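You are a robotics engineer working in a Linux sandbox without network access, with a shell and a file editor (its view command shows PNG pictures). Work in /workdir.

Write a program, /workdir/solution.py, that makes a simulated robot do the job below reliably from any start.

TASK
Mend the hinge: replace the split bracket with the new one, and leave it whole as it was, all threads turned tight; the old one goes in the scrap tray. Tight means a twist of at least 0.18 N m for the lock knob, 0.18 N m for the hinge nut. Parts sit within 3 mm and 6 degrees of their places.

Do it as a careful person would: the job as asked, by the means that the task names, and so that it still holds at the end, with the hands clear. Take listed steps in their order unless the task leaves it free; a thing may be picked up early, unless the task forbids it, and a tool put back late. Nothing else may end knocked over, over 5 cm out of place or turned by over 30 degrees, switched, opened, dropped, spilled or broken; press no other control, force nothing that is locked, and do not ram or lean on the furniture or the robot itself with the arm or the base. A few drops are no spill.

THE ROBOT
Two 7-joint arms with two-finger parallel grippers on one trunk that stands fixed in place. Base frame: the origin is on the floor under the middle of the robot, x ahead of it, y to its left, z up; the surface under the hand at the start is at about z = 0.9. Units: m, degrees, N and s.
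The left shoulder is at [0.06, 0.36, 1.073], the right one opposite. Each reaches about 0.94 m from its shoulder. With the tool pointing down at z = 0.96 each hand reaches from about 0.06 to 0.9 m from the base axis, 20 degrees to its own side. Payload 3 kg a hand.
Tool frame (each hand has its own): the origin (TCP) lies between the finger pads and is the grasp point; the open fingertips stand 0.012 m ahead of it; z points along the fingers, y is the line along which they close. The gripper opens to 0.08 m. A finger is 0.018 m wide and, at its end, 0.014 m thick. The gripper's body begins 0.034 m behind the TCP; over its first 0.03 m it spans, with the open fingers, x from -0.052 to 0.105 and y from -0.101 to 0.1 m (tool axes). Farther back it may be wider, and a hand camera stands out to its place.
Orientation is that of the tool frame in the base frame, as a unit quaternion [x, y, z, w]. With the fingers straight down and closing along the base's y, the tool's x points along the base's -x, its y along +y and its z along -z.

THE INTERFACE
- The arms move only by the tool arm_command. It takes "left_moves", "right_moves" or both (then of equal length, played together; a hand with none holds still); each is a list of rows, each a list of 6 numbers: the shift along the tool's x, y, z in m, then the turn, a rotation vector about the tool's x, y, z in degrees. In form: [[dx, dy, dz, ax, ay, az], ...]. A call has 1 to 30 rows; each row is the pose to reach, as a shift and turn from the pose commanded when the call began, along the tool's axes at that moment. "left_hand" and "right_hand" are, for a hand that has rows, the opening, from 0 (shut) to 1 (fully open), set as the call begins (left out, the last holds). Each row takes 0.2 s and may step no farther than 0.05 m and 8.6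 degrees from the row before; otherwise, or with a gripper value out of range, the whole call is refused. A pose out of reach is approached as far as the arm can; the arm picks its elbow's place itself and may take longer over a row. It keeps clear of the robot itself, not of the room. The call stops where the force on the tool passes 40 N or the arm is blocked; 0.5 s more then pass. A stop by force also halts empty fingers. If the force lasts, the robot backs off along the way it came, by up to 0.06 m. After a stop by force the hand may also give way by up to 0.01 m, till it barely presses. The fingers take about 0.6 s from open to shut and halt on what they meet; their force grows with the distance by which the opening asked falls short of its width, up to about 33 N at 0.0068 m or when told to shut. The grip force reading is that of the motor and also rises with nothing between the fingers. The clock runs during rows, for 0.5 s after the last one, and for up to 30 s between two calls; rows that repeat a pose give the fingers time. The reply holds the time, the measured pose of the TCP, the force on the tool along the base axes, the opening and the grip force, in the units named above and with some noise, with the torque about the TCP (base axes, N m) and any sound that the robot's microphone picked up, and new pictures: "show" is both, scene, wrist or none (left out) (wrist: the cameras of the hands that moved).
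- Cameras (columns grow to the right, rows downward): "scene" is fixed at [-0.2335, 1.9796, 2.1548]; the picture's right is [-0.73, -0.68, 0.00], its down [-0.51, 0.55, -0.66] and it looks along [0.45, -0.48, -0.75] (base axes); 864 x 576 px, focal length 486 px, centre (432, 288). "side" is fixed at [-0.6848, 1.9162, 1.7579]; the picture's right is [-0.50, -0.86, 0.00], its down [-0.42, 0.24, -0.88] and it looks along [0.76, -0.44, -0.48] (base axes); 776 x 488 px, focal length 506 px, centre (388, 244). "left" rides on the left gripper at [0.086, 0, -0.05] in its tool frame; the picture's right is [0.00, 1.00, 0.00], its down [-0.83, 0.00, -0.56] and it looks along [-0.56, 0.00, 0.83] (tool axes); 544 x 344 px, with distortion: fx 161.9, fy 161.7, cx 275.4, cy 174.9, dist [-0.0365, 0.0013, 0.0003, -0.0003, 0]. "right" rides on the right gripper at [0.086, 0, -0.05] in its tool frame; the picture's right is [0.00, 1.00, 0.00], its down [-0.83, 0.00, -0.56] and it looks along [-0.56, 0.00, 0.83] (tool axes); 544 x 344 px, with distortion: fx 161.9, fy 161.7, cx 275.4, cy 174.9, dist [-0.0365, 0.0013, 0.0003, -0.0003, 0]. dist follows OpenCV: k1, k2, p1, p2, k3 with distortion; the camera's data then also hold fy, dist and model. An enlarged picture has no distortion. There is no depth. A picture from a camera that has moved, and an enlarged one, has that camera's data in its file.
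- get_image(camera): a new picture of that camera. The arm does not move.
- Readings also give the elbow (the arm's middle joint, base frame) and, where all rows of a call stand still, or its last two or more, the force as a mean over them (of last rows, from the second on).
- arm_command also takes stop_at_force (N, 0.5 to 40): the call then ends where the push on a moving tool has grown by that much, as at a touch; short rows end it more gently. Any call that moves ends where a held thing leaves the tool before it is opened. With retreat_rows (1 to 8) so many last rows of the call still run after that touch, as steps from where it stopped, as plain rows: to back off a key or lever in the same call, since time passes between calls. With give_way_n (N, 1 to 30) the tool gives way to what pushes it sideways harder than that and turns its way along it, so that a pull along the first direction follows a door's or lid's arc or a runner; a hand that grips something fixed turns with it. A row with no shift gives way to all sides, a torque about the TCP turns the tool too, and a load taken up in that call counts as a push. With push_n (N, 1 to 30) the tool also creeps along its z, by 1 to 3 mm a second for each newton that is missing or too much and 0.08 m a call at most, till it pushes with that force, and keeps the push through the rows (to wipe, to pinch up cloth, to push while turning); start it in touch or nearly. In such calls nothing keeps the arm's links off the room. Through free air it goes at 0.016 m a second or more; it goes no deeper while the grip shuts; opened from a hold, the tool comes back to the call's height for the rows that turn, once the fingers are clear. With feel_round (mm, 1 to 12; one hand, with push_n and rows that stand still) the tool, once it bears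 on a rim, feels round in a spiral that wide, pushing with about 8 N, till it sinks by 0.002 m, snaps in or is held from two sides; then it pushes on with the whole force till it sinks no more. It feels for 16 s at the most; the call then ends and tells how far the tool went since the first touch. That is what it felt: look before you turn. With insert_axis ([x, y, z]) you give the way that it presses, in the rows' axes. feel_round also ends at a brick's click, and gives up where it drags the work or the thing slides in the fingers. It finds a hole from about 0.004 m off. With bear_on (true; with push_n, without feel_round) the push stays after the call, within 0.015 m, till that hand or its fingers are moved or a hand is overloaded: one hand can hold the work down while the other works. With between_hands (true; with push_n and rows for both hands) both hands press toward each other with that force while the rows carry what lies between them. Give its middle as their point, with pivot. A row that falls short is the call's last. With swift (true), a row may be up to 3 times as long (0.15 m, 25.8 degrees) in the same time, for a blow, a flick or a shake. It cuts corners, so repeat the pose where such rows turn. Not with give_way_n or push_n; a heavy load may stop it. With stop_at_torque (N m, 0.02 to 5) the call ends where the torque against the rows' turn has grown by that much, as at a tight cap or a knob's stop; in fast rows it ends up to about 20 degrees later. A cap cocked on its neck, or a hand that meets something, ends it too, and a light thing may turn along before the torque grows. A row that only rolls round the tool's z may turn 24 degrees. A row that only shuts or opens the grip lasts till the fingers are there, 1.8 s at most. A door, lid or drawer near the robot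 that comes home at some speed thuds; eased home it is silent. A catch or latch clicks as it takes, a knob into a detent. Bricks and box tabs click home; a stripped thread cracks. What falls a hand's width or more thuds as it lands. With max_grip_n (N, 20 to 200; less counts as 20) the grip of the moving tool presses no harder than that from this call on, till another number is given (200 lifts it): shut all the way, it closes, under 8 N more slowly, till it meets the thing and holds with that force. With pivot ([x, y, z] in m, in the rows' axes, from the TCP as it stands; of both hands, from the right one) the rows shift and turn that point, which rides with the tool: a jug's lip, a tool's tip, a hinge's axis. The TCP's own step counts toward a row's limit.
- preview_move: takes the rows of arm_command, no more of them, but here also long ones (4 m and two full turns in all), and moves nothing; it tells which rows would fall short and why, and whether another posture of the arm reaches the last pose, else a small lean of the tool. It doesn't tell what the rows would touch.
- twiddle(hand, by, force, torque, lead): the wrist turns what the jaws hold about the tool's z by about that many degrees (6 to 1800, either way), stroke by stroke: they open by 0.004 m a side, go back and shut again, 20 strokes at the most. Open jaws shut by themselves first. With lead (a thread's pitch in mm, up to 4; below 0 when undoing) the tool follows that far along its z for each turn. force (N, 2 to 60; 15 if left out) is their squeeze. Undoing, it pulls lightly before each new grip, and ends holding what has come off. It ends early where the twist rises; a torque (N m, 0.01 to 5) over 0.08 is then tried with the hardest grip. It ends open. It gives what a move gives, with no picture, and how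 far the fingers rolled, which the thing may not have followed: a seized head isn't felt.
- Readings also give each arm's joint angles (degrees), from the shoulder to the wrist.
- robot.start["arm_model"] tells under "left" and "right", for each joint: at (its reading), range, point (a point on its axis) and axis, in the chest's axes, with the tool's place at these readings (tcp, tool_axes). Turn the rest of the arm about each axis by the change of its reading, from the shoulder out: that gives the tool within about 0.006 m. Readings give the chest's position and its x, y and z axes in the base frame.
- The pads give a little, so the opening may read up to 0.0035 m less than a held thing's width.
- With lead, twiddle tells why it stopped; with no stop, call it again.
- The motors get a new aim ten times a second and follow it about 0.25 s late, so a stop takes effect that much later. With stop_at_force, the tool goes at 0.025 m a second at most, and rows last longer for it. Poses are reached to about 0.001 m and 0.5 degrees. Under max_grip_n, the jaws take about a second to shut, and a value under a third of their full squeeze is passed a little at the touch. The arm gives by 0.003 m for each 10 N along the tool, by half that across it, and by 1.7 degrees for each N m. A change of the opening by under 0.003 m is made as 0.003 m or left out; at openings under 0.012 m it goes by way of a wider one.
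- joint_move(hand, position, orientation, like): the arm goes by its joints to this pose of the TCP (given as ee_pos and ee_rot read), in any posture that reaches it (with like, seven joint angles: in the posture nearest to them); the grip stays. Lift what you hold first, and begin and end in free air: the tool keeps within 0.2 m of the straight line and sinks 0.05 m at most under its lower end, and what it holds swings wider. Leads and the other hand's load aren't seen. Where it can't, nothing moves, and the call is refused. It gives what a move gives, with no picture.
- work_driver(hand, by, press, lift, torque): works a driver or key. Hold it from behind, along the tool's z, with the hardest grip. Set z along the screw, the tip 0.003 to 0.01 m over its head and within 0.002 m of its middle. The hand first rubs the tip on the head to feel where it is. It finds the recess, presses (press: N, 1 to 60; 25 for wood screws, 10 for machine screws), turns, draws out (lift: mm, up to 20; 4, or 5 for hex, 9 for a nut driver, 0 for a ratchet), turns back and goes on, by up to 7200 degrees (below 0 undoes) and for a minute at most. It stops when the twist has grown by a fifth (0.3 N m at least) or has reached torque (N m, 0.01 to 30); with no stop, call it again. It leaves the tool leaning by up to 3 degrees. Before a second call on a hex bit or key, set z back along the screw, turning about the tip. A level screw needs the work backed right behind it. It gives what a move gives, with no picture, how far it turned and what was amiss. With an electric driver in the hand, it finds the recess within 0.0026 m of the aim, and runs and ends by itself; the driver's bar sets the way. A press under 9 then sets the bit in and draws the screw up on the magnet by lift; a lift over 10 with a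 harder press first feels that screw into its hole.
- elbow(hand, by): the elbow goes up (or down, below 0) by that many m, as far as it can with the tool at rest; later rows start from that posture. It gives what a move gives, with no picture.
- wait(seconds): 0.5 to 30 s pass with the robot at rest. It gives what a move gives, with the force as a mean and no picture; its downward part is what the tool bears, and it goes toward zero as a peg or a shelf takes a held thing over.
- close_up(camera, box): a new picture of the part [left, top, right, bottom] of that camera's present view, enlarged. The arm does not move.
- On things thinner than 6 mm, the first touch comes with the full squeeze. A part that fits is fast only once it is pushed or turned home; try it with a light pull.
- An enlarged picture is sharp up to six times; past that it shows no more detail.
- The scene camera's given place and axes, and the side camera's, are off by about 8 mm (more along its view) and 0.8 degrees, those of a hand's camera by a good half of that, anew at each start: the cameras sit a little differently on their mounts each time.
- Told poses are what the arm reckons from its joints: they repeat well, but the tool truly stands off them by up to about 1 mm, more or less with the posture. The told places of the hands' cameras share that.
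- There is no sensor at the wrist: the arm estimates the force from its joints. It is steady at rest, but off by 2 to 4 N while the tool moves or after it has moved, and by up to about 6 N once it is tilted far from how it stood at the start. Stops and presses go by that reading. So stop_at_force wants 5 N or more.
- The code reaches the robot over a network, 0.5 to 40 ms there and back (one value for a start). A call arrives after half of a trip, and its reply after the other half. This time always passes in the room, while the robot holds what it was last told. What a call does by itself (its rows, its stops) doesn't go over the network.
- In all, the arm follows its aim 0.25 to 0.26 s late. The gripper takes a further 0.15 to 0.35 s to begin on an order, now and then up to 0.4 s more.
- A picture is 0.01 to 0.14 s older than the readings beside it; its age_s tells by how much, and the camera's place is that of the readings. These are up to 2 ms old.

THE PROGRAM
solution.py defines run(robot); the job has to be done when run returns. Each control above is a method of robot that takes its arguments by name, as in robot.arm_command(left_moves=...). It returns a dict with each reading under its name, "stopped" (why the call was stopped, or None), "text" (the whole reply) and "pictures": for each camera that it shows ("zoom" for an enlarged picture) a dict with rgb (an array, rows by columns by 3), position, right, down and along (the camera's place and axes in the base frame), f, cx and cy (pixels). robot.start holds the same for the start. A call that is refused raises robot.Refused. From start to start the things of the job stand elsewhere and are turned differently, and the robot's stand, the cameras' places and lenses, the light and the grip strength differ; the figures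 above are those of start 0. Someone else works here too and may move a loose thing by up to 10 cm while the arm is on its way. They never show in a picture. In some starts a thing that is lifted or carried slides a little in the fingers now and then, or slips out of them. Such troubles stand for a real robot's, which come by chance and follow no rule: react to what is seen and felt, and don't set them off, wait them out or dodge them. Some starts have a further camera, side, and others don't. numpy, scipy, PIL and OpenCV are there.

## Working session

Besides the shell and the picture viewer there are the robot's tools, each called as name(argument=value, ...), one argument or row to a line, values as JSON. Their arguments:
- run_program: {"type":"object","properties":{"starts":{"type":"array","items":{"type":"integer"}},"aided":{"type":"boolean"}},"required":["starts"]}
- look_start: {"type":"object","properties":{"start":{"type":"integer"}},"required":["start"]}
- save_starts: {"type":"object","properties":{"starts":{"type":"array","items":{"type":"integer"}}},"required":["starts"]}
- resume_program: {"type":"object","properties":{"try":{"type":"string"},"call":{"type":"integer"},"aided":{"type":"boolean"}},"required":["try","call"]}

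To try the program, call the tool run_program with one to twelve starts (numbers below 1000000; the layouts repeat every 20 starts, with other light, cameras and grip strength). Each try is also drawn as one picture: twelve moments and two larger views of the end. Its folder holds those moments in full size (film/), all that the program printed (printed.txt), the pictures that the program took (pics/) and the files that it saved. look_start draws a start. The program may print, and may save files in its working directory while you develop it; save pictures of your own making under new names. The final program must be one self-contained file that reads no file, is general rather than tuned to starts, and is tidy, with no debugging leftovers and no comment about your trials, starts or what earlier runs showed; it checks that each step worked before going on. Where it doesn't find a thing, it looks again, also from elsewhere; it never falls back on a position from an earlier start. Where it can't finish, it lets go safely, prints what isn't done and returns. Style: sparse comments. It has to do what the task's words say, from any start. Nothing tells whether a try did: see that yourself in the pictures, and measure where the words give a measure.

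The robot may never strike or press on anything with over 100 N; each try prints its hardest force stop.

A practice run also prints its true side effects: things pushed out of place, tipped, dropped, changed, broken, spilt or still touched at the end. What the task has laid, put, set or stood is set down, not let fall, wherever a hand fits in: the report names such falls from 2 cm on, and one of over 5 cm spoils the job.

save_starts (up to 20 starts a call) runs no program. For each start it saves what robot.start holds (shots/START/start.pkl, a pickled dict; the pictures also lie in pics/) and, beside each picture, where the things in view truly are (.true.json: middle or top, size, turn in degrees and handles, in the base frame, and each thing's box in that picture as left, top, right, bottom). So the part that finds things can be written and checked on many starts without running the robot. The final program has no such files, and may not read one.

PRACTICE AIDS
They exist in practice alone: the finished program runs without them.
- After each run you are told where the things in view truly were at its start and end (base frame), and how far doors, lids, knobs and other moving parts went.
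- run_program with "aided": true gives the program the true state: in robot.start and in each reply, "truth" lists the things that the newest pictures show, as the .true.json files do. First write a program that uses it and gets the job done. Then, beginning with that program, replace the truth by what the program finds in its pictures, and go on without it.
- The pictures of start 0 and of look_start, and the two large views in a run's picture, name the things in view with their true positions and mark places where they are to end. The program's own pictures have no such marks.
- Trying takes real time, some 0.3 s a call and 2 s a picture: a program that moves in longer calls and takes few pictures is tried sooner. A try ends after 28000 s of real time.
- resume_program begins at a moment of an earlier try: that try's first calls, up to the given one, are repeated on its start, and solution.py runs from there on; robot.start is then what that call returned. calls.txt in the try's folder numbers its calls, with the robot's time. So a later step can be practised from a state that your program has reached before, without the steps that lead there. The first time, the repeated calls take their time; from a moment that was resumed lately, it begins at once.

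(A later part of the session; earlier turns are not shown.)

```bash
cd /workdir; grep -E "^---|   bracket|hinge stand|split br|cracked|scrap tray|lock knob" all.txt | cut -c1-150
```

```text
--- 0 [0.4847, 0.175, 1.2058] [0.5725, -0.2445, 1.2252] [0.0, 1.0, 0.0, 0.0] [-0.0, 0.0001, 1.073] ['scene', 'right', 'left', 'side'] 161.9
   bracket (0.543, 0.311, 0.914) [0.202, 0.048, 0.028] -132.0 [0.9, 0.928]
   hinge stand (0.605, 0.015, 0.943) [0.4, 0.072, 0.086] -90.0 [0.9, 0.986]
   lock knob (0.605, -0.041, 0.99) [0.041, 0.042, 0.023] -90.0 [0.978, 1.001]
   scrap tray (0.54, -0.39, 0.915) [0.25, 0.1, 0.03] -90.0 [0.9, 0.93]
   split bracket (0.605, 0.037, 0.934) [0.202, 0.048, 0.028] -90.0 [0.92, 0.948]
--- 1 [0.5386, 0.2719, 1.2073] [0.6267, -0.2672, 1.2587] [0.0, 1.0, 0.0, 0.0] [-0.0001, 0.0, 1.0729] ['scene', 'right', 'left', 'side'] 161.9
   bracket (0.522, 0.402, 0.914) [0.202, 0.048, 0.028] 26.0 [0.9, 0.928]
   cracked cart bracket (0.78, 0.251, 0.919) [0.202, 0.048, 0.038] -82.0 [0.9, 0.938]
   hinge stand (0.605, 0.015, 0.943) [0.4, 0.072, 0.086] -90.0 [0.9, 0.986]
   lock knob (0.605, -0.042, 0.99) [0.041, 0.042, 0.023] -90.0 [0.978, 1.001]
   scrap tray (0.54, -0.39, 0.915) [0.25, 0.1, 0.03] -90.0 [0.9, 0.93]
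   split bracket (0.605, 0.037, 0.934) [0.202, 0.048, 0.028] -90.0 [0.92, 0.948]
--- 2 [0.6221, 0.212, 1.1893] [0.485, -0.2675, 1.2632] [-0.001, 1.0, 0.0, 0.0] [-0.0, 0.0, 1.073] ['scene', 'right', 'left', 'side'] 161.9
   bracket (0.498, 0.278, 0.914) [0.202, 0.048, 0.028] 100.0 [0.9, 0.928]
   cracked cart bracket (0.78, 0.201, 0.919) [0.202, 0.048, 0.038] -82.0 [0.9, 0.938]
   hinge stand (0.605, -0.035, 0.943) [0.4, 0.072, 0.086] -90.0 [0.9, 0.986]
   lock knob (0.605, -0.091, 0.99) [0.041, 0.042, 0.023] -90.0 [0.978, 1.001]
   scrap tray (0.54, -0.44, 0.915) [0.25, 0.1, 0.03] -90.0 [0.9, 0.93]
   split bracket (0.605, -0.013, 0.934) [0.202, 0.048, 0.028] -90.0 [0.92, 0.948]
--- 3 [0.4262, 0.306, 1.2786] [0.4926, -0.1566, 1.194] [0.0, 1.0, 0.0, 0.0] [0.0, -0.0001, 1.0731] ['scene', 'right', 'left', 'side'] 161.9
   bracket (0.36, 0.39, 0.914) [0.202, 0.048, 0.028] 136.0 [0.9, 0.928]
   lock knob (0.455, 0.008, 0.99) [0.041, 0.042, 0.023] -90.0 [0.978, 1.001]
   scrap tray (0.39, -0.34, 0.915) [0.25, 0.1, 0.03] -90.0 [0.9, 0.93]
   split bracket (0.455, 0.087, 0.934) [0.202, 0.048, 0.028] -90.0 [0.92, 0.948]
--- 4 [0.5943, 0.2033, 1.2358] [0.5356, -0.2131, 1.1801] [0.0, 1.0, 0.0, 0.0] [-0.0, 0.0, 1.0729] ['scene', 'right', 'left', 'side'] 161.9
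   bracket (0.565, 0.256, 0.914) [0.202, 0.048, 0.028] 103.0 [0.9, 0.928]
   cracked cart bracket (0.68, 0.251, 0.919) [0.202, 0.048, 0.038] -82.0 [0.9, 0.938]
   lock knob (0.505, -0.042, 0.99) [0.041, 0.042, 0.023] -90.0 [0.978, 1.001]
   split bracket (0.505, 0.037, 0.934) [0.202, 0.048, 0.028] -90.0 [0.92, 0.948]
--- 5 [0.5158, 0.0784, 1.233] [0.542, -0.2989, 1.2553] [0.001, 1.0, 0.0, -0.001] [-0.0, 0.0001, 1.0729] ['scene', 'right', 'left', 'side'] 161.9
   bracket (0.681, -0.117, 0.914) [0.202, 0.048, 0.028] 83.0 [0.9, 0.928]
   cracked cart bracket (0.78, 0.201, 0.919) [0.202, 0.048, 0.038] -82.0 [0.9, 0.938]
   hinge stand (0.605, -0.035, 0.943) [0.4, 0.072, 0.086] -90.0 [0.9, 0.986]
   lock knob (0.605, -0.092, 0.99) [0.041, 0.042, 0.023] -90.0 [0.978, 1.001]
   scrap tray (0.54, -0.44, 0.915) [0.25, 0.1, 0.03] -90.0 [0.9, 0.93]
   split bracket (0.605, -0.013, 0.934) [0.202, 0.048, 0.028] -90.0 [0.92, 0.948]
--- 6 [0.5305, 0.278, 1.2214] [0.4801, -0.185, 1.1825] [0.0, 1.0, 0.0, 0.0] [0.0001, 0.0, 1.0729] ['scene', 'right', 'left', 'side'] 161.9
   bracket (0.572, 0.289, 0.914) [0.202, 0.048, 0.028] -144.0 [0.9, 0.928]
   cracked cart bracket (0.73, 0.251, 0.919) [0.202, 0.048, 0.038] -82.0 [0.9, 0.938]
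   hinge stand (0.555, 0.015, 0.943) [0.4, 0.072, 0.086] -90.0 [0.9, 0.986]
   lock knob (0.555, -0.042, 0.99) [0.041, 0.042, 0.023] -90.0 [0.978, 1.001]
   scrap tray (0.49, -0.39, 0.915) [0.25, 0.1, 0.03] -90.0 [0.9, 0.93]
   split bracket (0.555, 0.037, 0.934) [0.202, 0.048, 0.028] -90.0 [0.92, 0.948]
--- 7 [0.5309, 0.3057, 1.1702] [0.6645, -0.1428, 1.1828] [-0.001, 1.0, -0.002, 0.0] [-0.0001, -0.0, 1.0729] ['scene', 'right', 'left', 'side'] 161.9
   bracket (0.399, 0.338, 0.914) [0.202, 0.048, 0.028] -88.0 [0.9, 0.928]
   cracked cart bracket (0.68, 0.301, 0.919) [0.202, 0.048, 0.038] -82.0 [0.9, 0.938]
   hinge stand (0.505, 0.065, 0.943) [0.4, 0.072, 0.086] -90.0 [0.9, 0.986]
   lock knob (0.505, 0.008, 0.99) [0.041, 0.042, 0.023] -90.0 [0.978, 1.001]
   split bracket (0.505, 0.087, 0.934) [0.202, 0.048, 0.028] -90.0 [0.92, 0.948]
--- 8 [0.5617, 0.2674, 1.2191] [0.6107, -0.2228, 1.2614] [0.0, 1.0, 0.0, 0.0] [0.0001, 0.0001, 1.0729] ['scene', 'right', 'left', 'side'] 161.9
   bracket (0.481, 0.404, 0.914) [0.202, 0.048, 0.028] -33.0 [0.9, 0.928]
   cracked cart bracket (0.68, 0.301, 0.919) [0.202, 0.048, 0.038] -82.0 [0.9, 0.938]
   hinge stand (0.505, 0.065, 0.943) [0.4, 0.072, 0.086] -90.0 [0.9, 0.986]
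   lock knob (0.505, 0.008, 0.99) [0.041, 0.042, 0.023] -90.0 [0.978, 1.001]
   split bracket (0.505, 0.087, 0.934) [0.202, 0.048, 0.028] -90.0 [0.92, 0.948]
--- 9 [0.4632, 0.3667, 1.171] [0.5746, -0.0398, 1.2266] [0.0, 1.0, 0.0, 0.0] [0.0, 0.0, 1.0728] ['scene', 'right', 'left', 'side'] 161.9
   bracket (0.382, 0.547, 0.914) [0.202, 0.048, 0.028] -75.0 [0.9, 0.928]
   cracked cart bracket (0.63, 0.351, 0.919) [0.202, 0.048, 0.038] -82.0 [0.9, 0.938]
   lock knob (0.455, 0.059, 0.99) [0.041, 0.042, 0.023] -90.0 [0.978, 1.001]
   split bracket (0.455, 0.137, 0.934) [0.202, 0.048, 0.028] -90.0 [0.92, 0.948]
--- 10 [0.5055, 0.2237, 1.1989] [0.5527, -0.2426, 1.2307] [-0.002, 1.0, -0.002, -0.002] [-0.0, -0.0001, 1.0731] ['scene', 'right', 'left', 'side'] 161
   bracket (0.494, 0.295, 0.914) [0.202, 0.048, 0.028] 45.0 [0.9, 0.928]
   cracked cart bracket (0.73, 0.251, 0.919) [0.202, 0.048, 0.038] -82.0 [0.9, 0.938]
   hinge stand (0.555, 0.015, 0.943) [0.4, 0.072, 0.086] -90.0 [0.9, 0.986]
   lock knob (0.555, -0.042, 0.99) [0.041, 0.042, 0.023] -90.0 [0.978, 1.001]
   scrap tray (0.49, -0.39, 0.915) [0.25, 0.1, 0.03] -90.0 [0.9, 0.93]
   split bracket (0.555, 0.037, 0.934) [0.202, 0.048, 0.028] -90.0 [0.92, 0.948]
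--- 11 [0.4536, 0.2902, 1.175] [0.6346, -0.1692, 1.2379] [0.001, 1.0, 0.0, -0.001] [-0.0001, -0.0002, 1.073] ['scene', 'right', 'left', 'side'] 161.9
   bracket (0.478, 0.469, 0.914) [0.202, 0.048, 0.028] -135.0 [0.9, 0.928]
   cracked cart bracket (0.68, 0.301, 0.919) [0.202, 0.048, 0.038] -82.0 [0.9, 0.938]
   hinge stand (0.505, 0.065, 0.943) [0.4, 0.072, 0.086] -90.0 [0.9, 0.986]
   lock knob (0.505, 0.008, 0.99) [0.041, 0.042, 0.023] -90.0 [0.978, 1.001]
   split bracket (0.505, 0.087, 0.934) [0.202, 0.048, 0.028] -90.0 [0.92, 0.948]
--- 12 [0.4673, 0.2751, 1.2103] [0.574, -0.0863, 1.1787] [0.001, 1.0, 0.0, 0.0] [-0.0, -0.0002, 1.0731] ['scene', 'right', 'left', 'side'] 161.9
   bracket (0.57, 0.475, 0.914) [0.202, 0.048, 0.028] 96.0 [0.9, 0.928]
   hinge stand (0.605, 0.115, 0.943) [0.4, 0.072, 0.086] -90.0 [0.9, 0.986]
   lock knob (0.605, 0.058, 0.99) [0.041, 0.042, 0.023] -90.0 [0.978, 1.001]
   scrap tray (0.54, -0.29, 0.915) [0.25, 0.1, 0.03] -90.0 [0.9, 0.93]
   split bracket (0.605, 0.137, 0.934) [0.202, 0.048, 0.028] -90.0 [0.92, 0.948]
--- 13 [0.4961, 0.2613, 1.2722] [0.5597, -0.2845, 1.1774] [0.0, 1.0, 0.0, 0.0] [-0.0, -0.0, 1.0731] ['scene', 'right', 'left', 'side'] 161.9
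   bracket (0.596, 0.352, 0.914) [0.202, 0.048, 0.028] -66.0 [0.9, 0.928]
   hinge stand (0.655, 0.015, 0.943) [0.4, 0.072, 0.086] -90.0 [0.9, 0.986]
   lock knob (0.655, -0.041, 0.99) [0.041, 0.042, 0.023] -90.0 [0.978, 1.001]
   scrap tray (0.59, -0.39, 0.915) [0.25, 0.1, 0.03] -90.0 [0.9, 0.93]
   split bracket (0.655, 0.037, 0.934) [0.202, 0.048, 0.028] -90.0 [0.92, 0.948]
--- 14 [0.4493, 0.257, 1.1902] [0.6049, -0.1015, 1.1792] [0.001, 1.0, 0.0, -0.001] [0.0, -0.0001, 1.0729] ['scene', 'right', 'left', 'side'] 161.9
   bracket (0.569, 0.468, 0.914) [0.202, 0.048, 0.028] 61.0 [0.9, 0.928]
   hinge stand (0.655, 0.115, 0.943) [0.4, 0.072, 0.086] -90.0 [0.9, 0.986]
   lock knob (0.655, 0.058, 0.99) [0.041, 0.042, 0.023] -90.0 [0.978, 1.001]
   scrap tray (0.59, -0.29, 0.915) [0.25, 0.1, 0.03] -90.0 [0.9, 0.93]
   split bracket (0.655, 0.137, 0.934) [0.202, 0.048, 0.028] -90.0 [0.92, 0.948]
--- 15 [0.6286, 0.2042, 1.2222] [0.5314, -0.3168, 1.2238] [-0.001, 1.0, 0.0, 0.0] [-0.0001, -0.0, 1.0732] ['scene', 'right', 'left', 'side'] 161.9
   bracket (0.57, 0.301, 0.914) [0.202, 0.048, 0.028] 40.0 [0.9, 0.928]
   cracked cart bracket (0.83, 0.201, 0.919) [0.202, 0.048, 0.038] -82.0 [0.9, 0.938]
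   hinge stand (0.655, -0.035, 0.943) [0.4, 0.072, 0.086] -90.0 [0.9, 0.986]
   lock knob (0.655, -0.091, 0.99) [0.041, 0.042, 0.023] -90.0 [0.978, 1.001]
   scrap tray (0.59, -0.44, 0.915) [0.25, 0.1, 0.03] -90.0 [0.9, 0.93]
   split bracket (0.655, -0.013, 0.934) [0.202, 0.048, 0.028] -90.0 [0.92, 0.948]
--- 16 [0.5446, 0.3741, 1.2075] [0.5799, -0.0901, 1.1807] [0.001, 1.0, 0.0, 0.001] [0.0001, -0.0, 1.073] ['scene', 'right', 'left', 'side'] 161.9
   bracket (0.342, 0.447, 0.914) [0.202, 0.048, 0.028] -77.0 [0.9, 0.928]
   cracked cart bracket (0.63, 0.351, 0.919) [0.202, 0.048, 0.038] -82.0 [0.9, 0.938]
   lock knob (0.455, 0.058, 0.99) [0.041, 0.042, 0.023] -90.0 [0.978, 1.001]
   split bracket (0.455, 0.137, 0.934) [0.202, 0.048, 0.028] -90.0 [0.92, 0.948]
--- 17 [0.4722, 0.2621, 1.2542] [0.4968, -0.1554, 1.2669] [0.0, 1.0, 0.0, 0.0] [-0.0, 0.0001, 1.073] ['scene', 'right', 'left', 'side'] 161.9
   bracket (0.5, 0.429, 0.914) [0.202, 0.048, 0.028] 65.0 [0.9, 0.928]
   hinge stand (0.605, 0.065, 0.943) [0.4, 0.072, 0.086] -90.0 [0.9, 0.986]
   lock knob (0.605, 0.008, 0.99) [0.041, 0.042, 0.023] -90.0 [0.978, 1.001]
   scrap tray (0.54, -0.34, 0.915) [0.25, 0.1, 0.03] -90.0 [0.9, 0.93]
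   split bracket (0.605, 0.087, 0.934) [0.202, 0.048, 0.028] -90.0 [0.92, 0.948]
--- 18 [0.5298, 0.2582, 1.1934] [0.5729, -0.2565, 1.2686] [0.0, 1.0, 0.0, 0.0] [0.0001, -0.0001, 1.0731] ['scene', 'right', 'left', 'side'] 161.9
   bracket (0.535, 0.223, 0.914) [0.202, 0.048, 0.028] -80.0 [0.9, 0.928]
   cracked cart bracket (0.83, 0.251, 0.919) [0.202, 0.048, 0.038] -82.0 [0.9, 0.938]
   hinge stand (0.655, 0.015, 0.943) [0.4, 0.072, 0.086] -90.0 [0.9, 0.986]
   lock knob (0.655, -0.041, 0.99) [0.041, 0.042, 0.023] -90.0 [0.978, 1.001]
   scrap tray (0.59, -0.39, 0.915) [0.25, 0.1, 0.03] -90.0 [0.9, 0.93]
   split bracket (0.655, 0.037, 0.934) [0.202, 0.048, 0.028] -90.0 [0.92, 0.948]
--- 19 [0.5832, 0.2623, 1.1693] [0.4679, -0.1302, 1.2288] [0.0, 1.0, 0.0, 0.0] [-0.0, 0.0, 1.0731] ['scene', 'right', 'left', 'side'] 161.9
   bracket (0.424, 0.411, 0.914) [0.202, 0.048, 0.028] 84.0 [0.9, 0.928]
   cracked cart bracket (0.73, 0.301, 0.919) [0.202, 0.048, 0.038] -82.0 [0.9, 0.938]
   hinge stand (0.555, 0.065, 0.943) [0.4, 0.072, 0.086] -90.0 [0.9, 0.986]
   lock knob (0.555, 0.009, 0.99) [0.041, 0.042, 0.023] -90.0 [0.978, 1.001]
   scrap tray (0.49, -0.34, 0.915) [0.25, 0.1, 0.03] -90.0 [0.9, 0.93]
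   split bracket (0.555, 0.087, 0.934) [0.202, 0.048, 0.028] -90.0 [0.92, 0.948]
```

```bash
cd /workdir; mkdir -p v; python3 -c "
import cv2,numpy as np
ims=[]
for s in range(20):
    ims.append(cv2.imread(f'shots/{s}/pics/000_left.png'))
for k in range(2):
    a=np.vstack([np.hstack(ims[k*10+i*2:k*10+i*2+2]) for i in range(5)])
    cv2.imwrite(f'v/left{k}.png',a)
"
```

```text
(no output)
```

View /workdir/v/left0.png

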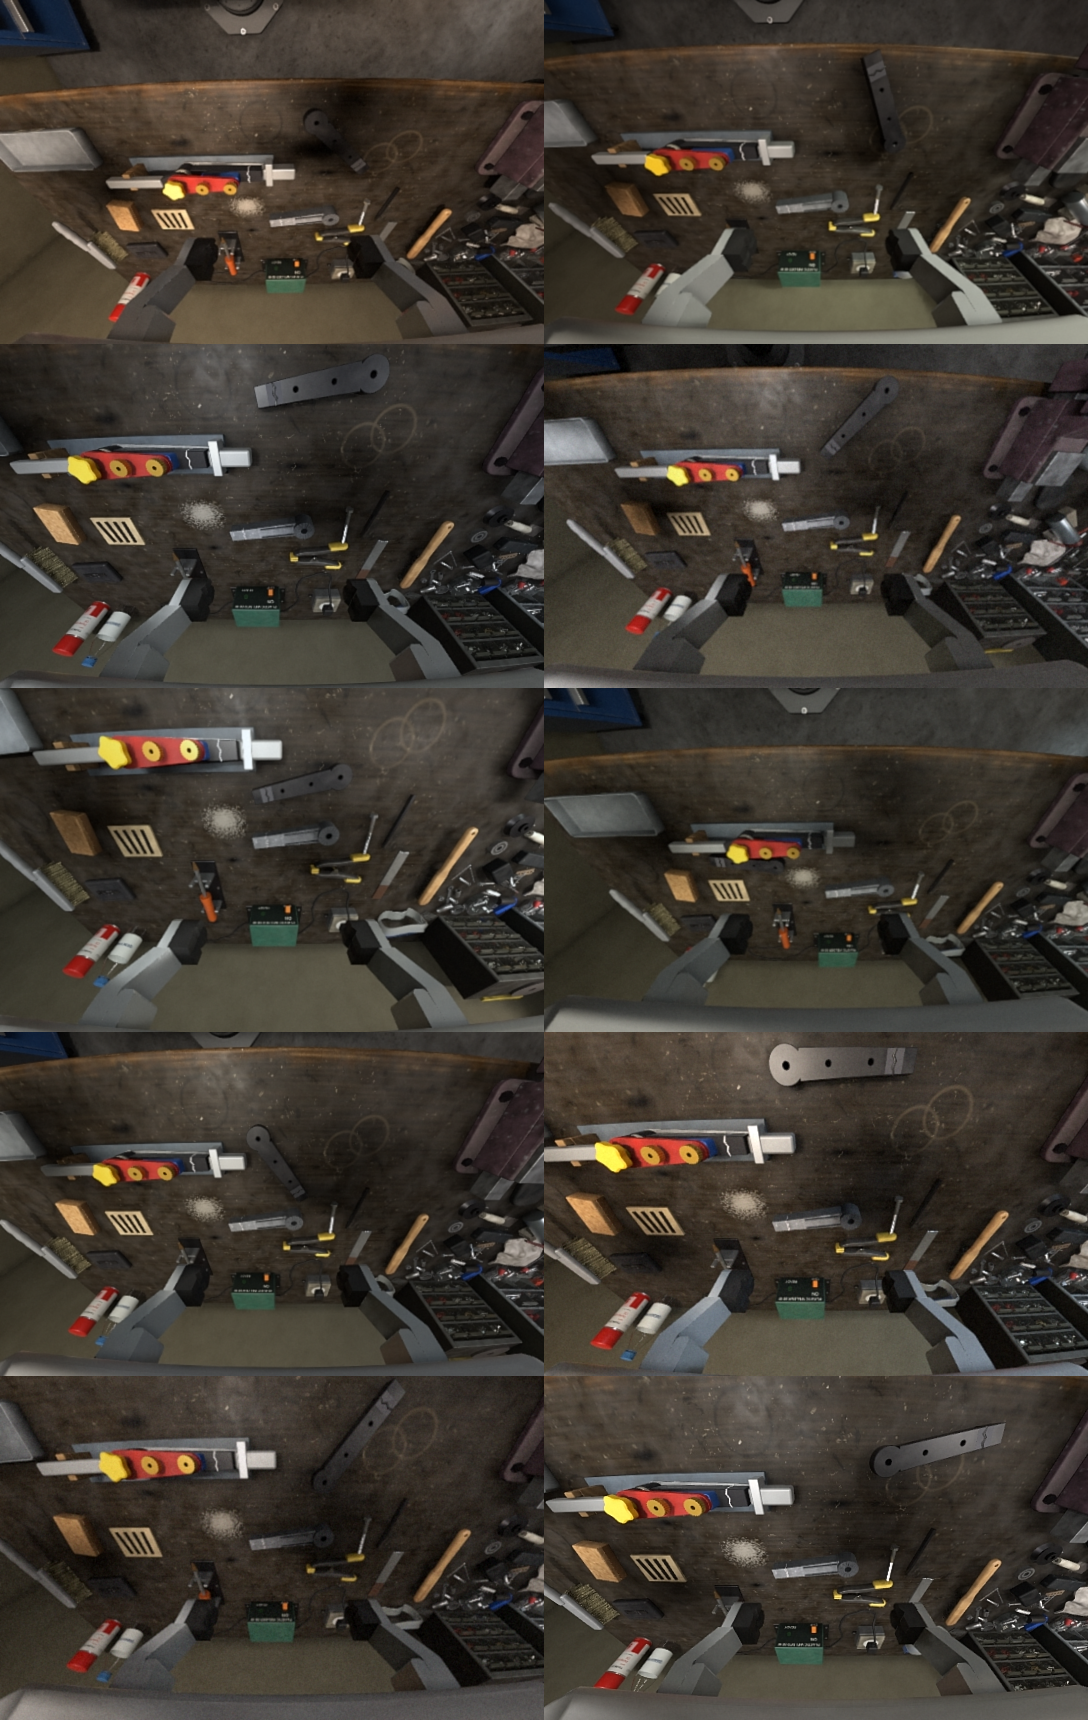

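```bash
cd /workdir; cat > lib0.py <<'EOF'
import numpy as np, cv2, pickle
from scipy.spatial.transform import Rotation as Rot

DOWN = np.diag([-1.0, 1.0, -1.0])
def Rz(d): return Rot.from_euler('z', d, degrees=True).as_matrix()
def Ry(d): return Rot.from_euler('y', d, degrees=True).as_matrix()
def Rx(d): return Rot.from_euler('x', d, degrees=True).as_matrix()

class Arm:
    def __init__(s, robot, name):
        s.r, s.n = robot, name
        s.last = robot.start
        s.sync(robot.start)
    def sync(s, o):
        s.last = o
        s.p = np.array(o[s.n+'_ee_pos'], float); s.R = Rot.from_quat(o[s.n+'_ee_rot']).as_matrix()
    def go(s, p=None, R=None, step=0.04, dstep=8.0, hold=0, **kw):
        p = s.p if p is None else np.array(p, float); R = s.R if R is None else R
        while True:
            d = s.R.T @ (p - s.p); w = Rot.from_matrix(s.R.T @ R).as_rotvec(degrees=True)
            n = max(1, int(np.ceil(max(np.linalg.norm(d)/step, np.linalg.norm(w)/dstep))))
            m = min(n, 30-hold)
            rows = [list(map(float, np.r_[d, w]*(i+1)/n)) for i in range(m)]
            rows += [rows[-1]]*hold
            k = dict(kw)
            if 'hand' in k: k[s.n+'_hand'] = k.pop('hand')
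            o = s.r.arm_command(**{s.n+'_moves': rows}, **k)
            s.last = o
            if o['stopped']:
                print('STOP', o['stopped']); s.sync(o); return o
            s.p = s.p + s.R @ d*m/n; s.R = s.R @ Rot.from_rotvec(w*m/n, degrees=True).as_matrix()
            if m == n: return o
EOF
cat > body.py <<'EOF'

def run(robot):
    T = {t['name']: t for t in robot.start['truth']} if isinstance(robot.start['truth'], list) else None
    print(type(robot.start['truth']))
    L = Arm(robot, 'left'); R = Arm(robot, 'right')
    c = np.array([0.605, 0.015, 0.96])
    L.go([0.45, 0.4, 1.25])
    def look(A, tgt, yaw, pitch, dist, boxes):
        Rm = Rz(yaw) @ Ry(pitch) @ DOWN
        along = Rm @ np.array([-0.5624, 0, 0.8268])
        p = tgt - along*dist - Rm @ np.array([0.086, 0, -0.05])
        print('look', p)
        o = A.go(p, Rm)
        print(o['text'])
        for b in boxes:
            z = robot.close_up(camera=A.n, box=b)
            print({k: (v.shape if k == 'rgb' else v) for k, v in z['pictures']['zoom'].items()}, z['time_s'])
    look(R, c+[0,-0.03,0], 0, 0, 0.22, [[100, 100, 450, 250], [170,110,290,230], [260,110,380,230]])
    look(R, c+[0,-0.03,0], 0, 34, 0.22, [[100, 100, 450, 250], [170,110,290,230], [260,110,380,230]])
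    look(R, c+[0,-0.03,0], 0, -35, 0.25, [[100, 100, 450, 250], [170,110,290,230], [260,110,380,230], [100,110,220,230]])
    look(R, c+[0,0.08,0], 0, -35, 0.25, [[100, 100, 450, 250], [170,110,290,230], [260,110,380,230]])
    R.go([0.5,-0.3,1.2], DOWN)
    look(L, np.array([0.543,0.311,0.914]), 0, 0, 0.22, [[170, 70, 380, 280]])
    look(L, np.array([0.543,0.311,0.914]), -42, -35, 0.22, [[170, 100, 380, 250]])
    look(L, np.array([0.543,0.311,0.914]), -42, 34, 0.22, [[170, 100, 380, 250]])
EOF
cat lib0.py body.py > solution.py
```

```text
(no output)
```

run_program(
  starts=[0],
  aided=true,
)

```text
start 0: the program crashed; ended at 4 s after 3 calls; force stops 0; side effects: none; picture: runs/002_start0/film.png
truly, at the start (base frame, m): bracket middle [0.543, 0.311, 0.914], turned -132.0 degrees; friction ring middle [0.605, -0.04, 0.952], turned -90.0 degrees; spacer block middle [0.605, 0.047, 0.959], turned -90.0 degrees; handle arm middle [0.605, -0.113, 0.963], turned -90.0 degrees; hinge cheek middle [0.605, 0.014, 0.974], turned -90.0 degrees; lock knob middle [0.605, -0.041, 0.99], turned -90.0 degrees; hinge nut middle [0.605, 0.018, 0.986], turned -90.0 degrees; hinge nut middle [0.605, 0.076, 0.986], turned -90.0 degrees; split bracket middle [0.605, 0.037, 0.934], turned -90.0 degrees; hinge scrap top [0.54, -0.39, 0.904], turned -90.0 degrees; hinge stand middle [0.605, 0.015, 0.943], turned -90.0 degrees; scrap tray middle [0.54, -0.39, 0.915], turned -90.0 degrees; sanding block middle [0.77, -0.3, 0.915], turned -10.0 degrees; black filler strip middle [0.8, -0.196, 0.907], turned 9.0 degrees; black filler strip middle [0.8, -0.174, 0.907], turned 6.0 degrees; black filler strip middle [0.8, -0.152, 0.907], turned 3.0 degrees
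truly, at the end (base frame, m): bracket middle [0.543, 0.311, 0.914], turned -132.0 degrees; friction ring middle [0.605, -0.04, 0.952], turned -90.0 degrees; spacer block middle [0.605, 0.047, 0.959], turned -90.0 degrees; handle arm middle [0.605, -0.113, 0.963], turned -90.0 degrees; hinge cheek middle [0.605, 0.014, 0.974], turned -90.0 degrees; lock knob middle [0.605, -0.041, 0.99], turned -90.0 degrees; hinge nut middle [0.605, 0.018, 0.986], turned -90.0 degrees; hinge nut middle [0.605, 0.076, 0.986], turned -90.0 degrees; split bracket middle [0.605, 0.037, 0.934], turned -90.0 degrees; hinge scrap top [0.54, -0.39, 0.904], turned -90.0 degrees; hinge stand middle [0.605, 0.015, 0.943], turned -90.0 degrees; black filler strip middle [0.8, -0.13, 0.907], turned 0.0 degrees; black filler strip middle [0.8, -0.152, 0.907], turned 3.0 degrees; pale plywood board middle [0.8, -0.163, 0.903], turned -90.0 degrees; black filler strip middle [0.8, -0.174, 0.907], turned 6.0 degrees; black filler strip middle [0.8, -0.196, 0.907], turned 9.0 degrees
<class 'list'>
look [ 0.567272 -0.015     1.091896]
time_s: 4.4
left_ee_pos: [0.4497, 0.3998, 1.2503]
left_ee_rot: [0.0, 1.0, 0.0, 0.0]
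left_force: [-1.8, 0.6, 1.4]
left_moment: [-0.14, -0.22, -0.01]
left_grip_width: 0.0799
left_grip_force: 0.0
left_joint angles: [4.6, -29.7, -7.7, 121.4, -3.8, 88.0, -2.0]
left_elbow: [-0.0241, 0.378, 1.3879]
right_ee_pos: [0.5674, -0.0166, 1.0926]
right_ee_rot: [0.0, 1.0, 0.0, 0.0]
right_force: [-1.4, -1.0, 0.2]
right_moment: [0.15, -0.15, -0.03]
right_grip_width: 0.0799
right_grip_force: 0.0
right_joint angles: [18.9, 10.8, 16.4, 101.9, -3.3, 67.7, 36.2]
right_elbow: [0.182, -0.294, 1.3691]
right joints allow a turn about the tool's z of: [80.0, -250.0]
chest position: [-0.0001, 0.0, 1.073]
chest axes: [[1.0, 0.0001, 0.0001], [-0.0001, 1.0, 0.0001], [-0.0001, -0.0001, 1.0]]
Traceback (most recent call last):
  File "solution.py", line 50, in run
    look(R, c+[0,-0.03,0], 0, 0, 0.22, [[100, 100, 450, 250], [170,110,290,230], [260,110,380,230]])
    ~~~~^^^^^^^^^^^^^^^^^^^^^^^^^^^^^^^^^^^^^^^^^^^^^^^^^^^^^^^^^^^^^^^^^^^^^^^^^^^^^^^^^^^^^^^^^^^^
  File "solution.py", line 49, in look
    print({k: (v.shape if k == 'rgb' else v) for k, v in z['pictures']['zoom'].items()}, z['time_s'])
                                                                                         ~^^^^^^^^^^
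KeyError: 'time_s'
```

```bash
cd /workdir; sed -i "s/, z\['time_s'\])/, list(z))/" body.py; cat lib0.py body.py > solution.py; ls -R runs
```

```text
runs:
002_start0

runs/002_start0:
calls.txt
film
film.png
pics
printed.txt
solution.py

runs/002_start0/film:
00_0s.png
01_0s.png
02_0s.png
03_0s.png
04_0s.png
05_0s.png
06_4s.png
07_4s.png
08_4s.png
09_4s.png
10_4s.png
11_4s.png

runs/002_start0/pics:
000_left.json
000_left.png
000_right.json
000_right.png
000_scene.json
000_scene.png
000_side.json
000_side.png
003_zoom.json
003_zoom.png
```

run_program(
  starts=[0],
  aided=true,
)

```text
start 0: the program ran to its end; ended at 19 s after 25 calls; force stops 0; side effects: none; picture: runs/003_start0/film.png
truly, at the start (base frame, m): bracket middle [0.543, 0.311, 0.914], turned -132.0 degrees; friction ring middle [0.605, -0.04, 0.952], turned -90.0 degrees; spacer block middle [0.605, 0.047, 0.959], turned -90.0 degrees; handle arm middle [0.605, -0.113, 0.963], turned -90.0 degrees; hinge cheek middle [0.605, 0.014, 0.974], turned -90.0 degrees; lock knob middle [0.605, -0.041, 0.99], turned -90.0 degrees; hinge nut middle [0.605, 0.018, 0.986], turned -90.0 degrees; hinge nut middle [0.605, 0.076, 0.986], turned -90.0 degrees; split bracket middle [0.605, 0.037, 0.934], turned -90.0 degrees; hinge scrap top [0.54, -0.39, 0.904], turned -90.0 degrees; hinge stand middle [0.605, 0.015, 0.943], turned -90.0 degrees; scrap tray middle [0.54, -0.39, 0.915], turned -90.0 degrees; sanding block middle [0.77, -0.3, 0.915], turned -10.0 degrees; black filler strip middle [0.8, -0.196, 0.907], turned 9.0 degrees; black filler strip middle [0.8, -0.174, 0.907], turned 6.0 degrees; black filler strip middle [0.8, -0.152, 0.907], turned 3.0 degrees
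truly, at the end (base frame, m): bracket middle [0.543, 0.311, 0.914], turned -132.0 degrees; friction ring middle [0.605, -0.04, 0.952], turned -90.0 degrees; spacer block middle [0.605, 0.047, 0.959], turned -90.0 degrees; handle arm middle [0.605, -0.113, 0.963], turned -90.0 degrees; hinge cheek middle [0.605, 0.014, 0.974], turned -90.0 degrees; lock knob middle [0.605, -0.041, 0.99], turned -90.0 degrees; hinge nut middle [0.605, 0.018, 0.986], turned -90.0 degrees; hinge nut middle [0.605, 0.076, 0.986], turned -90.0 degrees; split bracket middle [0.605, 0.037, 0.934], turned -90.0 degrees; hinge scrap top [0.54, -0.39, 0.904], turned -90.0 degrees; cracked cart bracket middle [0.78, 0.251, 0.919], turned -82.0 degrees; burred long bolt middle [0.78, 0.44, 0.906], turned 5.0 degrees; hinge stand middle [0.605, 0.015, 0.943], turned -90.0 degrees; scrap tray middle [0.54, -0.39, 0.915], turned -90.0 degrees; centre punch middle [0.748, 0.5, 0.906], turned -10.0 degrees; spring clamp middle [0.902, 0.379, 0.912], turned -90.0 degrees
truly, parts that move: vice jaw slides from 0 (shut) to 80 (open) mm: 0 at the start, 0 to 0 on the way, 0 at the end
.6, 'cx': 272.4, 'cy': 172.7, 'age_s': 0.031, 'rgb': (346, 544, 3)} ['stopped', 'text', '1.59 times; it has an f, cx and cy of its own', 'truth', 'pictures']
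look [0.46381242 0.38230082 1.00040299]
time_s: 16.4
left_ee_pos: [0.4638, 0.3821, 1.0002]
left_ee_rot: [0.342, 0.89, -0.109, 0.282]
left_force: [0.6, 2.2, 2.4]
left_moment: [-0.14, -0.12, -0.09]
left_grip_width: 0.0799
left_grip_force: 0.1
left_joint angles: [29.3, -33.8, -41.0, 165.7, 18.4, 19.4, -69.1]
left_elbow: [-0.0209, 0.4679, 1.3701]
right_ee_pos: [0.4789, -0.3016, 1.1862]
right_ee_rot: [-0.001, 0.999, 0.0, 0.045]
right_force: [0.1, -1.6, -1.4]
right_moment: [0.1, 0.07, -0.07]
right_grip_width: 0.0799
right_grip_force: 0.0
right_joint angles: [19.0, -28.5, -8.8, 131.0, -5.4, 72.2, 12.4]
right_elbow: [-0.0109, -0.3982, 1.39]
left joints allow a turn about the tool's z of: [200.0, -210.0]
chest position: [0.0001, 0.0, 1.073]
chest axes: [[1.0, 0.0, -0.0001], [0.0, 1.0, 0.0001], [0.0001, -0.0001, 1.0]]
{'position': array([0.3902, 0.4491, 0.9917]), 'right': array([6.692e-01, 7.431e-01, 2.000e-04]), 'down': array([ 0.2608, -0.2352,  0.9363]), 'along': array([ 0.6958, -0.6265, -0.3512]), 'f': 363.5, 'cx': 272.7, 'cy': 172.6, 'age_s': 0.027, 'rgb': (346, 544, 3)} ['stopped', 'text', '2.25 times; it has an f, cx and cy of its own', 'truth', 'pictures']
look [0.57456684 0.28257709 1.04444397]
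time_s: 18.7
left_ee_pos: [0.5739, 0.2832, 1.0453]
left_ee_rot: [0.342, 0.893, 0.105, -0.273]
left_force: [0.1, -0.5, 2.4]
left_moment: [-0.11, 0.0, -0.09]
left_grip_width: 0.0799
left_grip_force: 0.1
left_joint angles: [22.6, 15.4, -8.9, 100.9, -13.2, 94.2, -25.9]
left_elbow: [0.2149, 0.3088, 1.356]
right_ee_pos: [0.4784, -0.3012, 1.1867]
right_ee_rot: [-0.001, 0.999, 0.0, 0.045]
right_force: [-1.5, -1.2, 0.3]
right_moment: [0.14, -0.2, 0.1]
right_grip_width: 0.0799
right_grip_force: 0.1
right_joint angles: [19.0, -28.5, -8.7, 131.0, -5.4, 72.1, 12.4]
right_elbow: [-0.0109, -0.3982, 1.39]
left joints allow a turn about the tool's z of: [180.0, -150.0]
chest position: [-0.0003, 0.0003, 1.073]
chest axes: [[1.0, -0.0002, 0.0003], [0.0002, 1.0, -0.0002], [-0.0003, 0.0002, 1.0]]
{'position': array([0.5418, 0.3126, 1.1353]), 'right': array([0.668 , 0.7441, 0.0012]), 'down': array([ 0.7441, -0.668 ,  0.0039]), 'along': array([ 0.0037, -0.0018, -1.    ]), 'f': 363.5, 'cx': 272.7, 'cy': 172.6, 'age_s': 0.023, 'rgb': (346, 544, 3)} ['stopped', 'text', '2.25 times; it has an f, cx and cy of its own', 'truth', 'pictures']
```

```bash
cd /workdir; ls runs/003_start0/pics; cat runs/003_start0/calls.txt | cut -c1-200; grep -E "STOP|^look|right_ee|position': " runs/003_start0/printed.txt | cut -c1-330
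cat > mont.py <<'EOF'
import sys,cv2,numpy as np
def mont(out, files, cols=2, w=None):
    ims=[cv2.imread(f) if isinstance(f,str) else f for f in files]
    if w: ims=[cv2.resize(i,(w,int(i.shape[0]*w/i.shape[1])),interpolation=cv2.INTER_CUBIC if w>i.shape[1] else cv2.INTER_AREA) for i in ims]
    H=max(i.shape[0] for i in ims);W=max(i.shape[1] for i in ims)
    rows=(len(ims)+cols-1)//cols
    a=np.zeros((rows*H,cols*W,3),np.uint8)
    for k,i in enumerate(ims):
        a[k//cols*H:k//cols*H+i.shape[0],k%cols*W:k%cols*W+i.shape[1]]=i
        if isinstance(files[k],str): cv2.putText(a,files[k].split('/')[-1],(k%cols*W+3,k//cols*H+14),0,0.45,(0,255,0),1)
    cv2.imwrite(out,a)
if __name__=='__main__':
    mont(sys.argv[1],sys.argv[4:],int(sys.argv[2]),int(sys.argv[3]) or None)
EOF
python3 mont.py v/a.png 3 0 $(ls runs/003_start0/pics/*zoom.png | head -6); python3 mont.py v/b.png 3 0 $(ls runs/003_start0/pics/*zoom.png | tail -n +7)
```

```text
000_left.json
000_left.png
000_right.json
000_right.png
000_scene.json
000_scene.png
000_side.json
000_side.png
003_zoom.json
003_zoom.png
004_zoom.json
004_zoom.png
005_zoom.json
005_zoom.png
008_zoom.json
008_zoom.png
009_zoom.json
009_zoom.png
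010_zoom.json
010_zoom.png
012_zoom.json
012_zoom.png
013_zoom.json
013_zoom.png
014_zoom.json
014_zoom.png
015_zoom.json
015_zoom.png
017_zoom.json
017_zoom.png
018_zoom.json
018_zoom.png
019_zoom.json
019_zoom.png
023_zoom.json
023_zoom.png
025_zoom.json
025_zoom.png
028_zoom.json
028_zoom.png
1 1.8 s arm_command
2 3.7 s arm_command
3 3.7 s close_up
4 3.7 s close_up
5 3.7 s close_up
6 5.5 s arm_command
7 5.5 s close_up
8 5.5 s close_up
9 5.5 s close_up
10 8.1 s arm_command
11 8.1 s close_up
12 8.1 s close_up
13 8.1 s close_up
14 8.1 s close_up
15 10.0 s arm_command
16 10.0 s close_up
17 10.0 s close_up
18 10.0 s close_up
19 12.7 s arm_command
20 14.4 s arm_command
21 14.4 s close_up
22 16.4 s arm_command
23 16.4 s close_up
24 18.7 s arm_command
25 18.7 s close_up
look [ 0.567272 -0.015     1.091896]
right_ee_pos: [0.5672, -0.0152, 1.0919]
right_ee_rot: [0.0, 1.0, -0.001, 0.0]
{'position': array([ 0.4811, -0.0145,  1.1427]), 'right': array([-2.0e-04,  1.0e+00, -1.5e-03]), 'down': array([0.8264, 0.001 , 0.5631]), 'along': array([ 0.5631, -0.001 , -0.8264]), 'f': 238.2, 'cx': 272.2, 'cy': 172.7, 'age_s': 0.024, 'rgb': (346, 544, 3)} ['stopped', 'text', '1.47 times; it has an f, cx and cy of its own', 't
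{'position': array([ 0.4811, -0.0145,  1.1427]), 'right': array([-2.0e-04,  1.0e+00, -1.5e-03]), 'down': array([0.8264, 0.001 , 0.5631]), 'along': array([ 0.5631, -0.001 , -0.8264]), 'f': 456.0, 'cx': 402.9, 'cy': 187.0, 'age_s': 0.024, 'rgb': (346, 544, 3)} ['stopped', 'text', '2.82 times; it has an f, cx and cy of its own', 't
{'position': array([ 0.4811, -0.0143,  1.1426]), 'right': array([-4.0e-04,  1.0e+00, -1.2e-03]), 'down': array([0.8264, 0.0011, 0.563 ]), 'along': array([ 5.630e-01, -7.000e-04, -8.264e-01]), 'f': 455.6, 'cx': 143.1, 'cy': 187.2, 'age_s': 0.044, 'rgb': (346, 544, 3)} ['stopped', 'text', '2.81 times; it has an f, cx and cy of its
look [ 0.64747738 -0.015       1.09044397]
right_ee_pos: [0.6349, -0.0153, 1.0902]
right_ee_rot: [0.001, 0.969, 0.0, -0.247]
{'position': array([ 0.5835, -0.0145,  1.1759]), 'right': array([ 1.5e-03,  1.0e+00, -2.0e-04]), 'down': array([ 0.9952, -0.0016,  0.0978]), 'along': array([ 9.780e-02, -3.000e-04, -9.952e-01]), 'f': 238.2, 'cx': 272.2, 'cy': 172.7, 'age_s': 0.037, 'rgb': (346, 544, 3)} ['stopped', 'text', '1.47 times; it has an f, cx and cy of 
{'position': array([ 0.5835, -0.0145,  1.1759]), 'right': array([ 1.5e-03,  1.0e+00, -2.0e-04]), 'down': array([ 0.9952, -0.0016,  0.0978]), 'along': array([ 9.780e-02, -3.000e-04, -9.952e-01]), 'f': 456.0, 'cx': 402.9, 'cy': 187.0, 'age_s': 0.037, 'rgb': (346, 544, 3)} ['stopped', 'text', '2.82 times; it has an f, cx and cy of 
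{'position': array([ 0.5835, -0.0144,  1.1759]), 'right': array([ 1.5e-03,  1.0e+00, -2.0e-04]), 'down': array([ 0.9952, -0.0015,  0.0978]), 'along': array([ 9.780e-02, -3.000e-04, -9.952e-01]), 'f': 455.6, 'cx': 143.1, 'cy': 187.2, 'age_s': 0.023, 'rgb': (346, 544, 3)} ['stopped', 'text', '2.81 times; it has an f, cx and cy of 
look [ 0.47039487 -0.015       1.05704385]
right_ee_pos: [0.4622, -0.0154, 1.0411]
right_ee_rot: [0.002, 0.938, 0.0, 0.346]
{'position': array([ 0.3638, -0.0148,  1.0236]), 'right': array([8.0e-04, 1.0e+00, 1.7e-03]), 'down': array([ 0.2631, -0.0019,  0.9648]), 'along': array([ 9.648e-01, -4.000e-04, -2.631e-01]), 'f': 238.2, 'cx': 272.2, 'cy': 172.7, 'age_s': 0.026, 'rgb': (346, 544, 3)} ['stopped', 'text', '1.47 times; it has an f, cx and cy of its
{'position': array([ 0.3638, -0.0148,  1.0237]), 'right': array([8.0e-04, 1.0e+00, 1.6e-03]), 'down': array([ 0.2633, -0.0018,  0.9647]), 'along': array([ 9.647e-01, -4.000e-04, -2.633e-01]), 'f': 456.0, 'cx': 402.9, 'cy': 187.0, 'age_s': 0.036, 'rgb': (346, 544, 3)} ['stopped', 'text', '2.82 times; it has an f, cx and cy of its
{'position': array([ 0.3638, -0.0148,  1.0237]), 'right': array([6.0e-04, 1.0e+00, 1.5e-03]), 'down': array([ 0.2635, -0.0017,  0.9647]), 'along': array([ 9.647e-01, -3.000e-04, -2.635e-01]), 'f': 455.6, 'cx': 143.1, 'cy': 187.2, 'age_s': 0.046, 'rgb': (346, 544, 3)} ['stopped', 'text', '2.81 times; it has an f, cx and cy of its
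{'position': array([ 0.3637, -0.0148,  1.0237]), 'right': array([4.0e-04, 1.0e+00, 1.3e-03]), 'down': array([ 0.2639, -0.0014,  0.9646]), 'along': array([ 9.646e-01, -1.000e-04, -2.639e-01]), 'f': 442.5, 'cx': 600.2, 'cy': 187.1, 'age_s': 0.033, 'rgb': (346, 544, 3)} ['stopped', 'text', '2.73 times; it has an f, cx and cy of its
look [0.47039487 0.095      1.05704385]
right_ee_pos: [0.4624, 0.0942, 1.0412]
right_ee_rot: [0.0, 0.939, 0.0, 0.344]
{'position': array([0.364 , 0.0945, 1.0243]), 'right': array([-1.e-03,  1.e+00,  6.e-04]), 'down': array([ 2.674e-01, -3.000e-04,  9.636e-01]), 'along': array([ 0.9636,  0.001 , -0.2674]), 'f': 238.2, 'cx': 272.2, 'cy': 172.7, 'age_s': 0.022, 'rgb': (346, 544, 3)} ['stopped', 'text', '1.47 times; it has an f, cx and cy of its ow
{'position': array([0.364 , 0.0945, 1.0243]), 'right': array([-1.e-03,  1.e+00,  7.e-04]), 'down': array([ 2.674e-01, -3.000e-04,  9.636e-01]), 'along': array([ 0.9636,  0.001 , -0.2674]), 'f': 456.0, 'cx': 402.9, 'cy': 187.0, 'age_s': 0.032, 'rgb': (346, 544, 3)} ['stopped', 'text', '2.82 times; it has an f, cx and cy of its ow
{'position': array([0.364 , 0.0945, 1.0243]), 'right': array([-1.e-03,  1.e+00,  7.e-04]), 'down': array([ 2.674e-01, -3.000e-04,  9.636e-01]), 'along': array([ 0.9636,  0.001 , -0.2674]), 'f': 455.6, 'cx': 143.1, 'cy': 187.2, 'age_s': 0.042, 'rgb': (346, 544, 3)} ['stopped', 'text', '2.81 times; it has an f, cx and cy of its ow
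look [0.505272 0.311    1.045896]
right_ee_pos: [0.4787, -0.3013, 1.1865]
right_ee_rot: [-0.001, 0.999, 0.0, 0.045]
{'position': array([0.4189, 0.3109, 1.0971]), 'right': array([-1.6e-03,  1.0e+00,  9.0e-04]), 'down': array([8.277e-01, 8.000e-04, 5.612e-01]), 'along': array([ 0.5612,  0.0017, -0.8277]), 'f': 257.6, 'cx': 272.4, 'cy': 172.7, 'age_s': 0.031, 'rgb': (346, 544, 3)} ['stopped', 'text', '1.59 times; it has an f, cx and cy of its ow
look [0.46381242 0.38230082 1.00040299]
right_ee_pos: [0.4789, -0.3016, 1.1862]
right_ee_rot: [-0.001, 0.999, 0.0, 0.045]
{'position': array([0.3902, 0.4491, 0.9917]), 'right': array([6.692e-01, 7.431e-01, 2.000e-04]), 'down': array([ 0.2608, -0.2352,  0.9363]), 'along': array([ 0.6958, -0.6265, -0.3512]), 'f': 363.5, 'cx': 272.7, 'cy': 172.6, 'age_s': 0.027, 'rgb': (346, 544, 3)} ['stopped', 'text', '2.25 times; it has an f, cx and cy of its own',
look [0.57456684 0.28257709 1.04444397]
right_ee_pos: [0.4784, -0.3012, 1.1867]
right_ee_rot: [-0.001, 0.999, 0.0, 0.045]
{'position': array([0.5418, 0.3126, 1.1353]), 'right': array([0.668 , 0.7441, 0.0012]), 'down': array([ 0.7441, -0.668 ,  0.0039]), 'along': array([ 0.0037, -0.0018, -1.    ]), 'f': 363.5, 'cx': 272.7, 'cy': 172.6, 'age_s': 0.023, 'rgb': (346, 544, 3)} ['stopped', 'text', '2.25 times; it has an f, cx and cy of its own', 'truth',
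```

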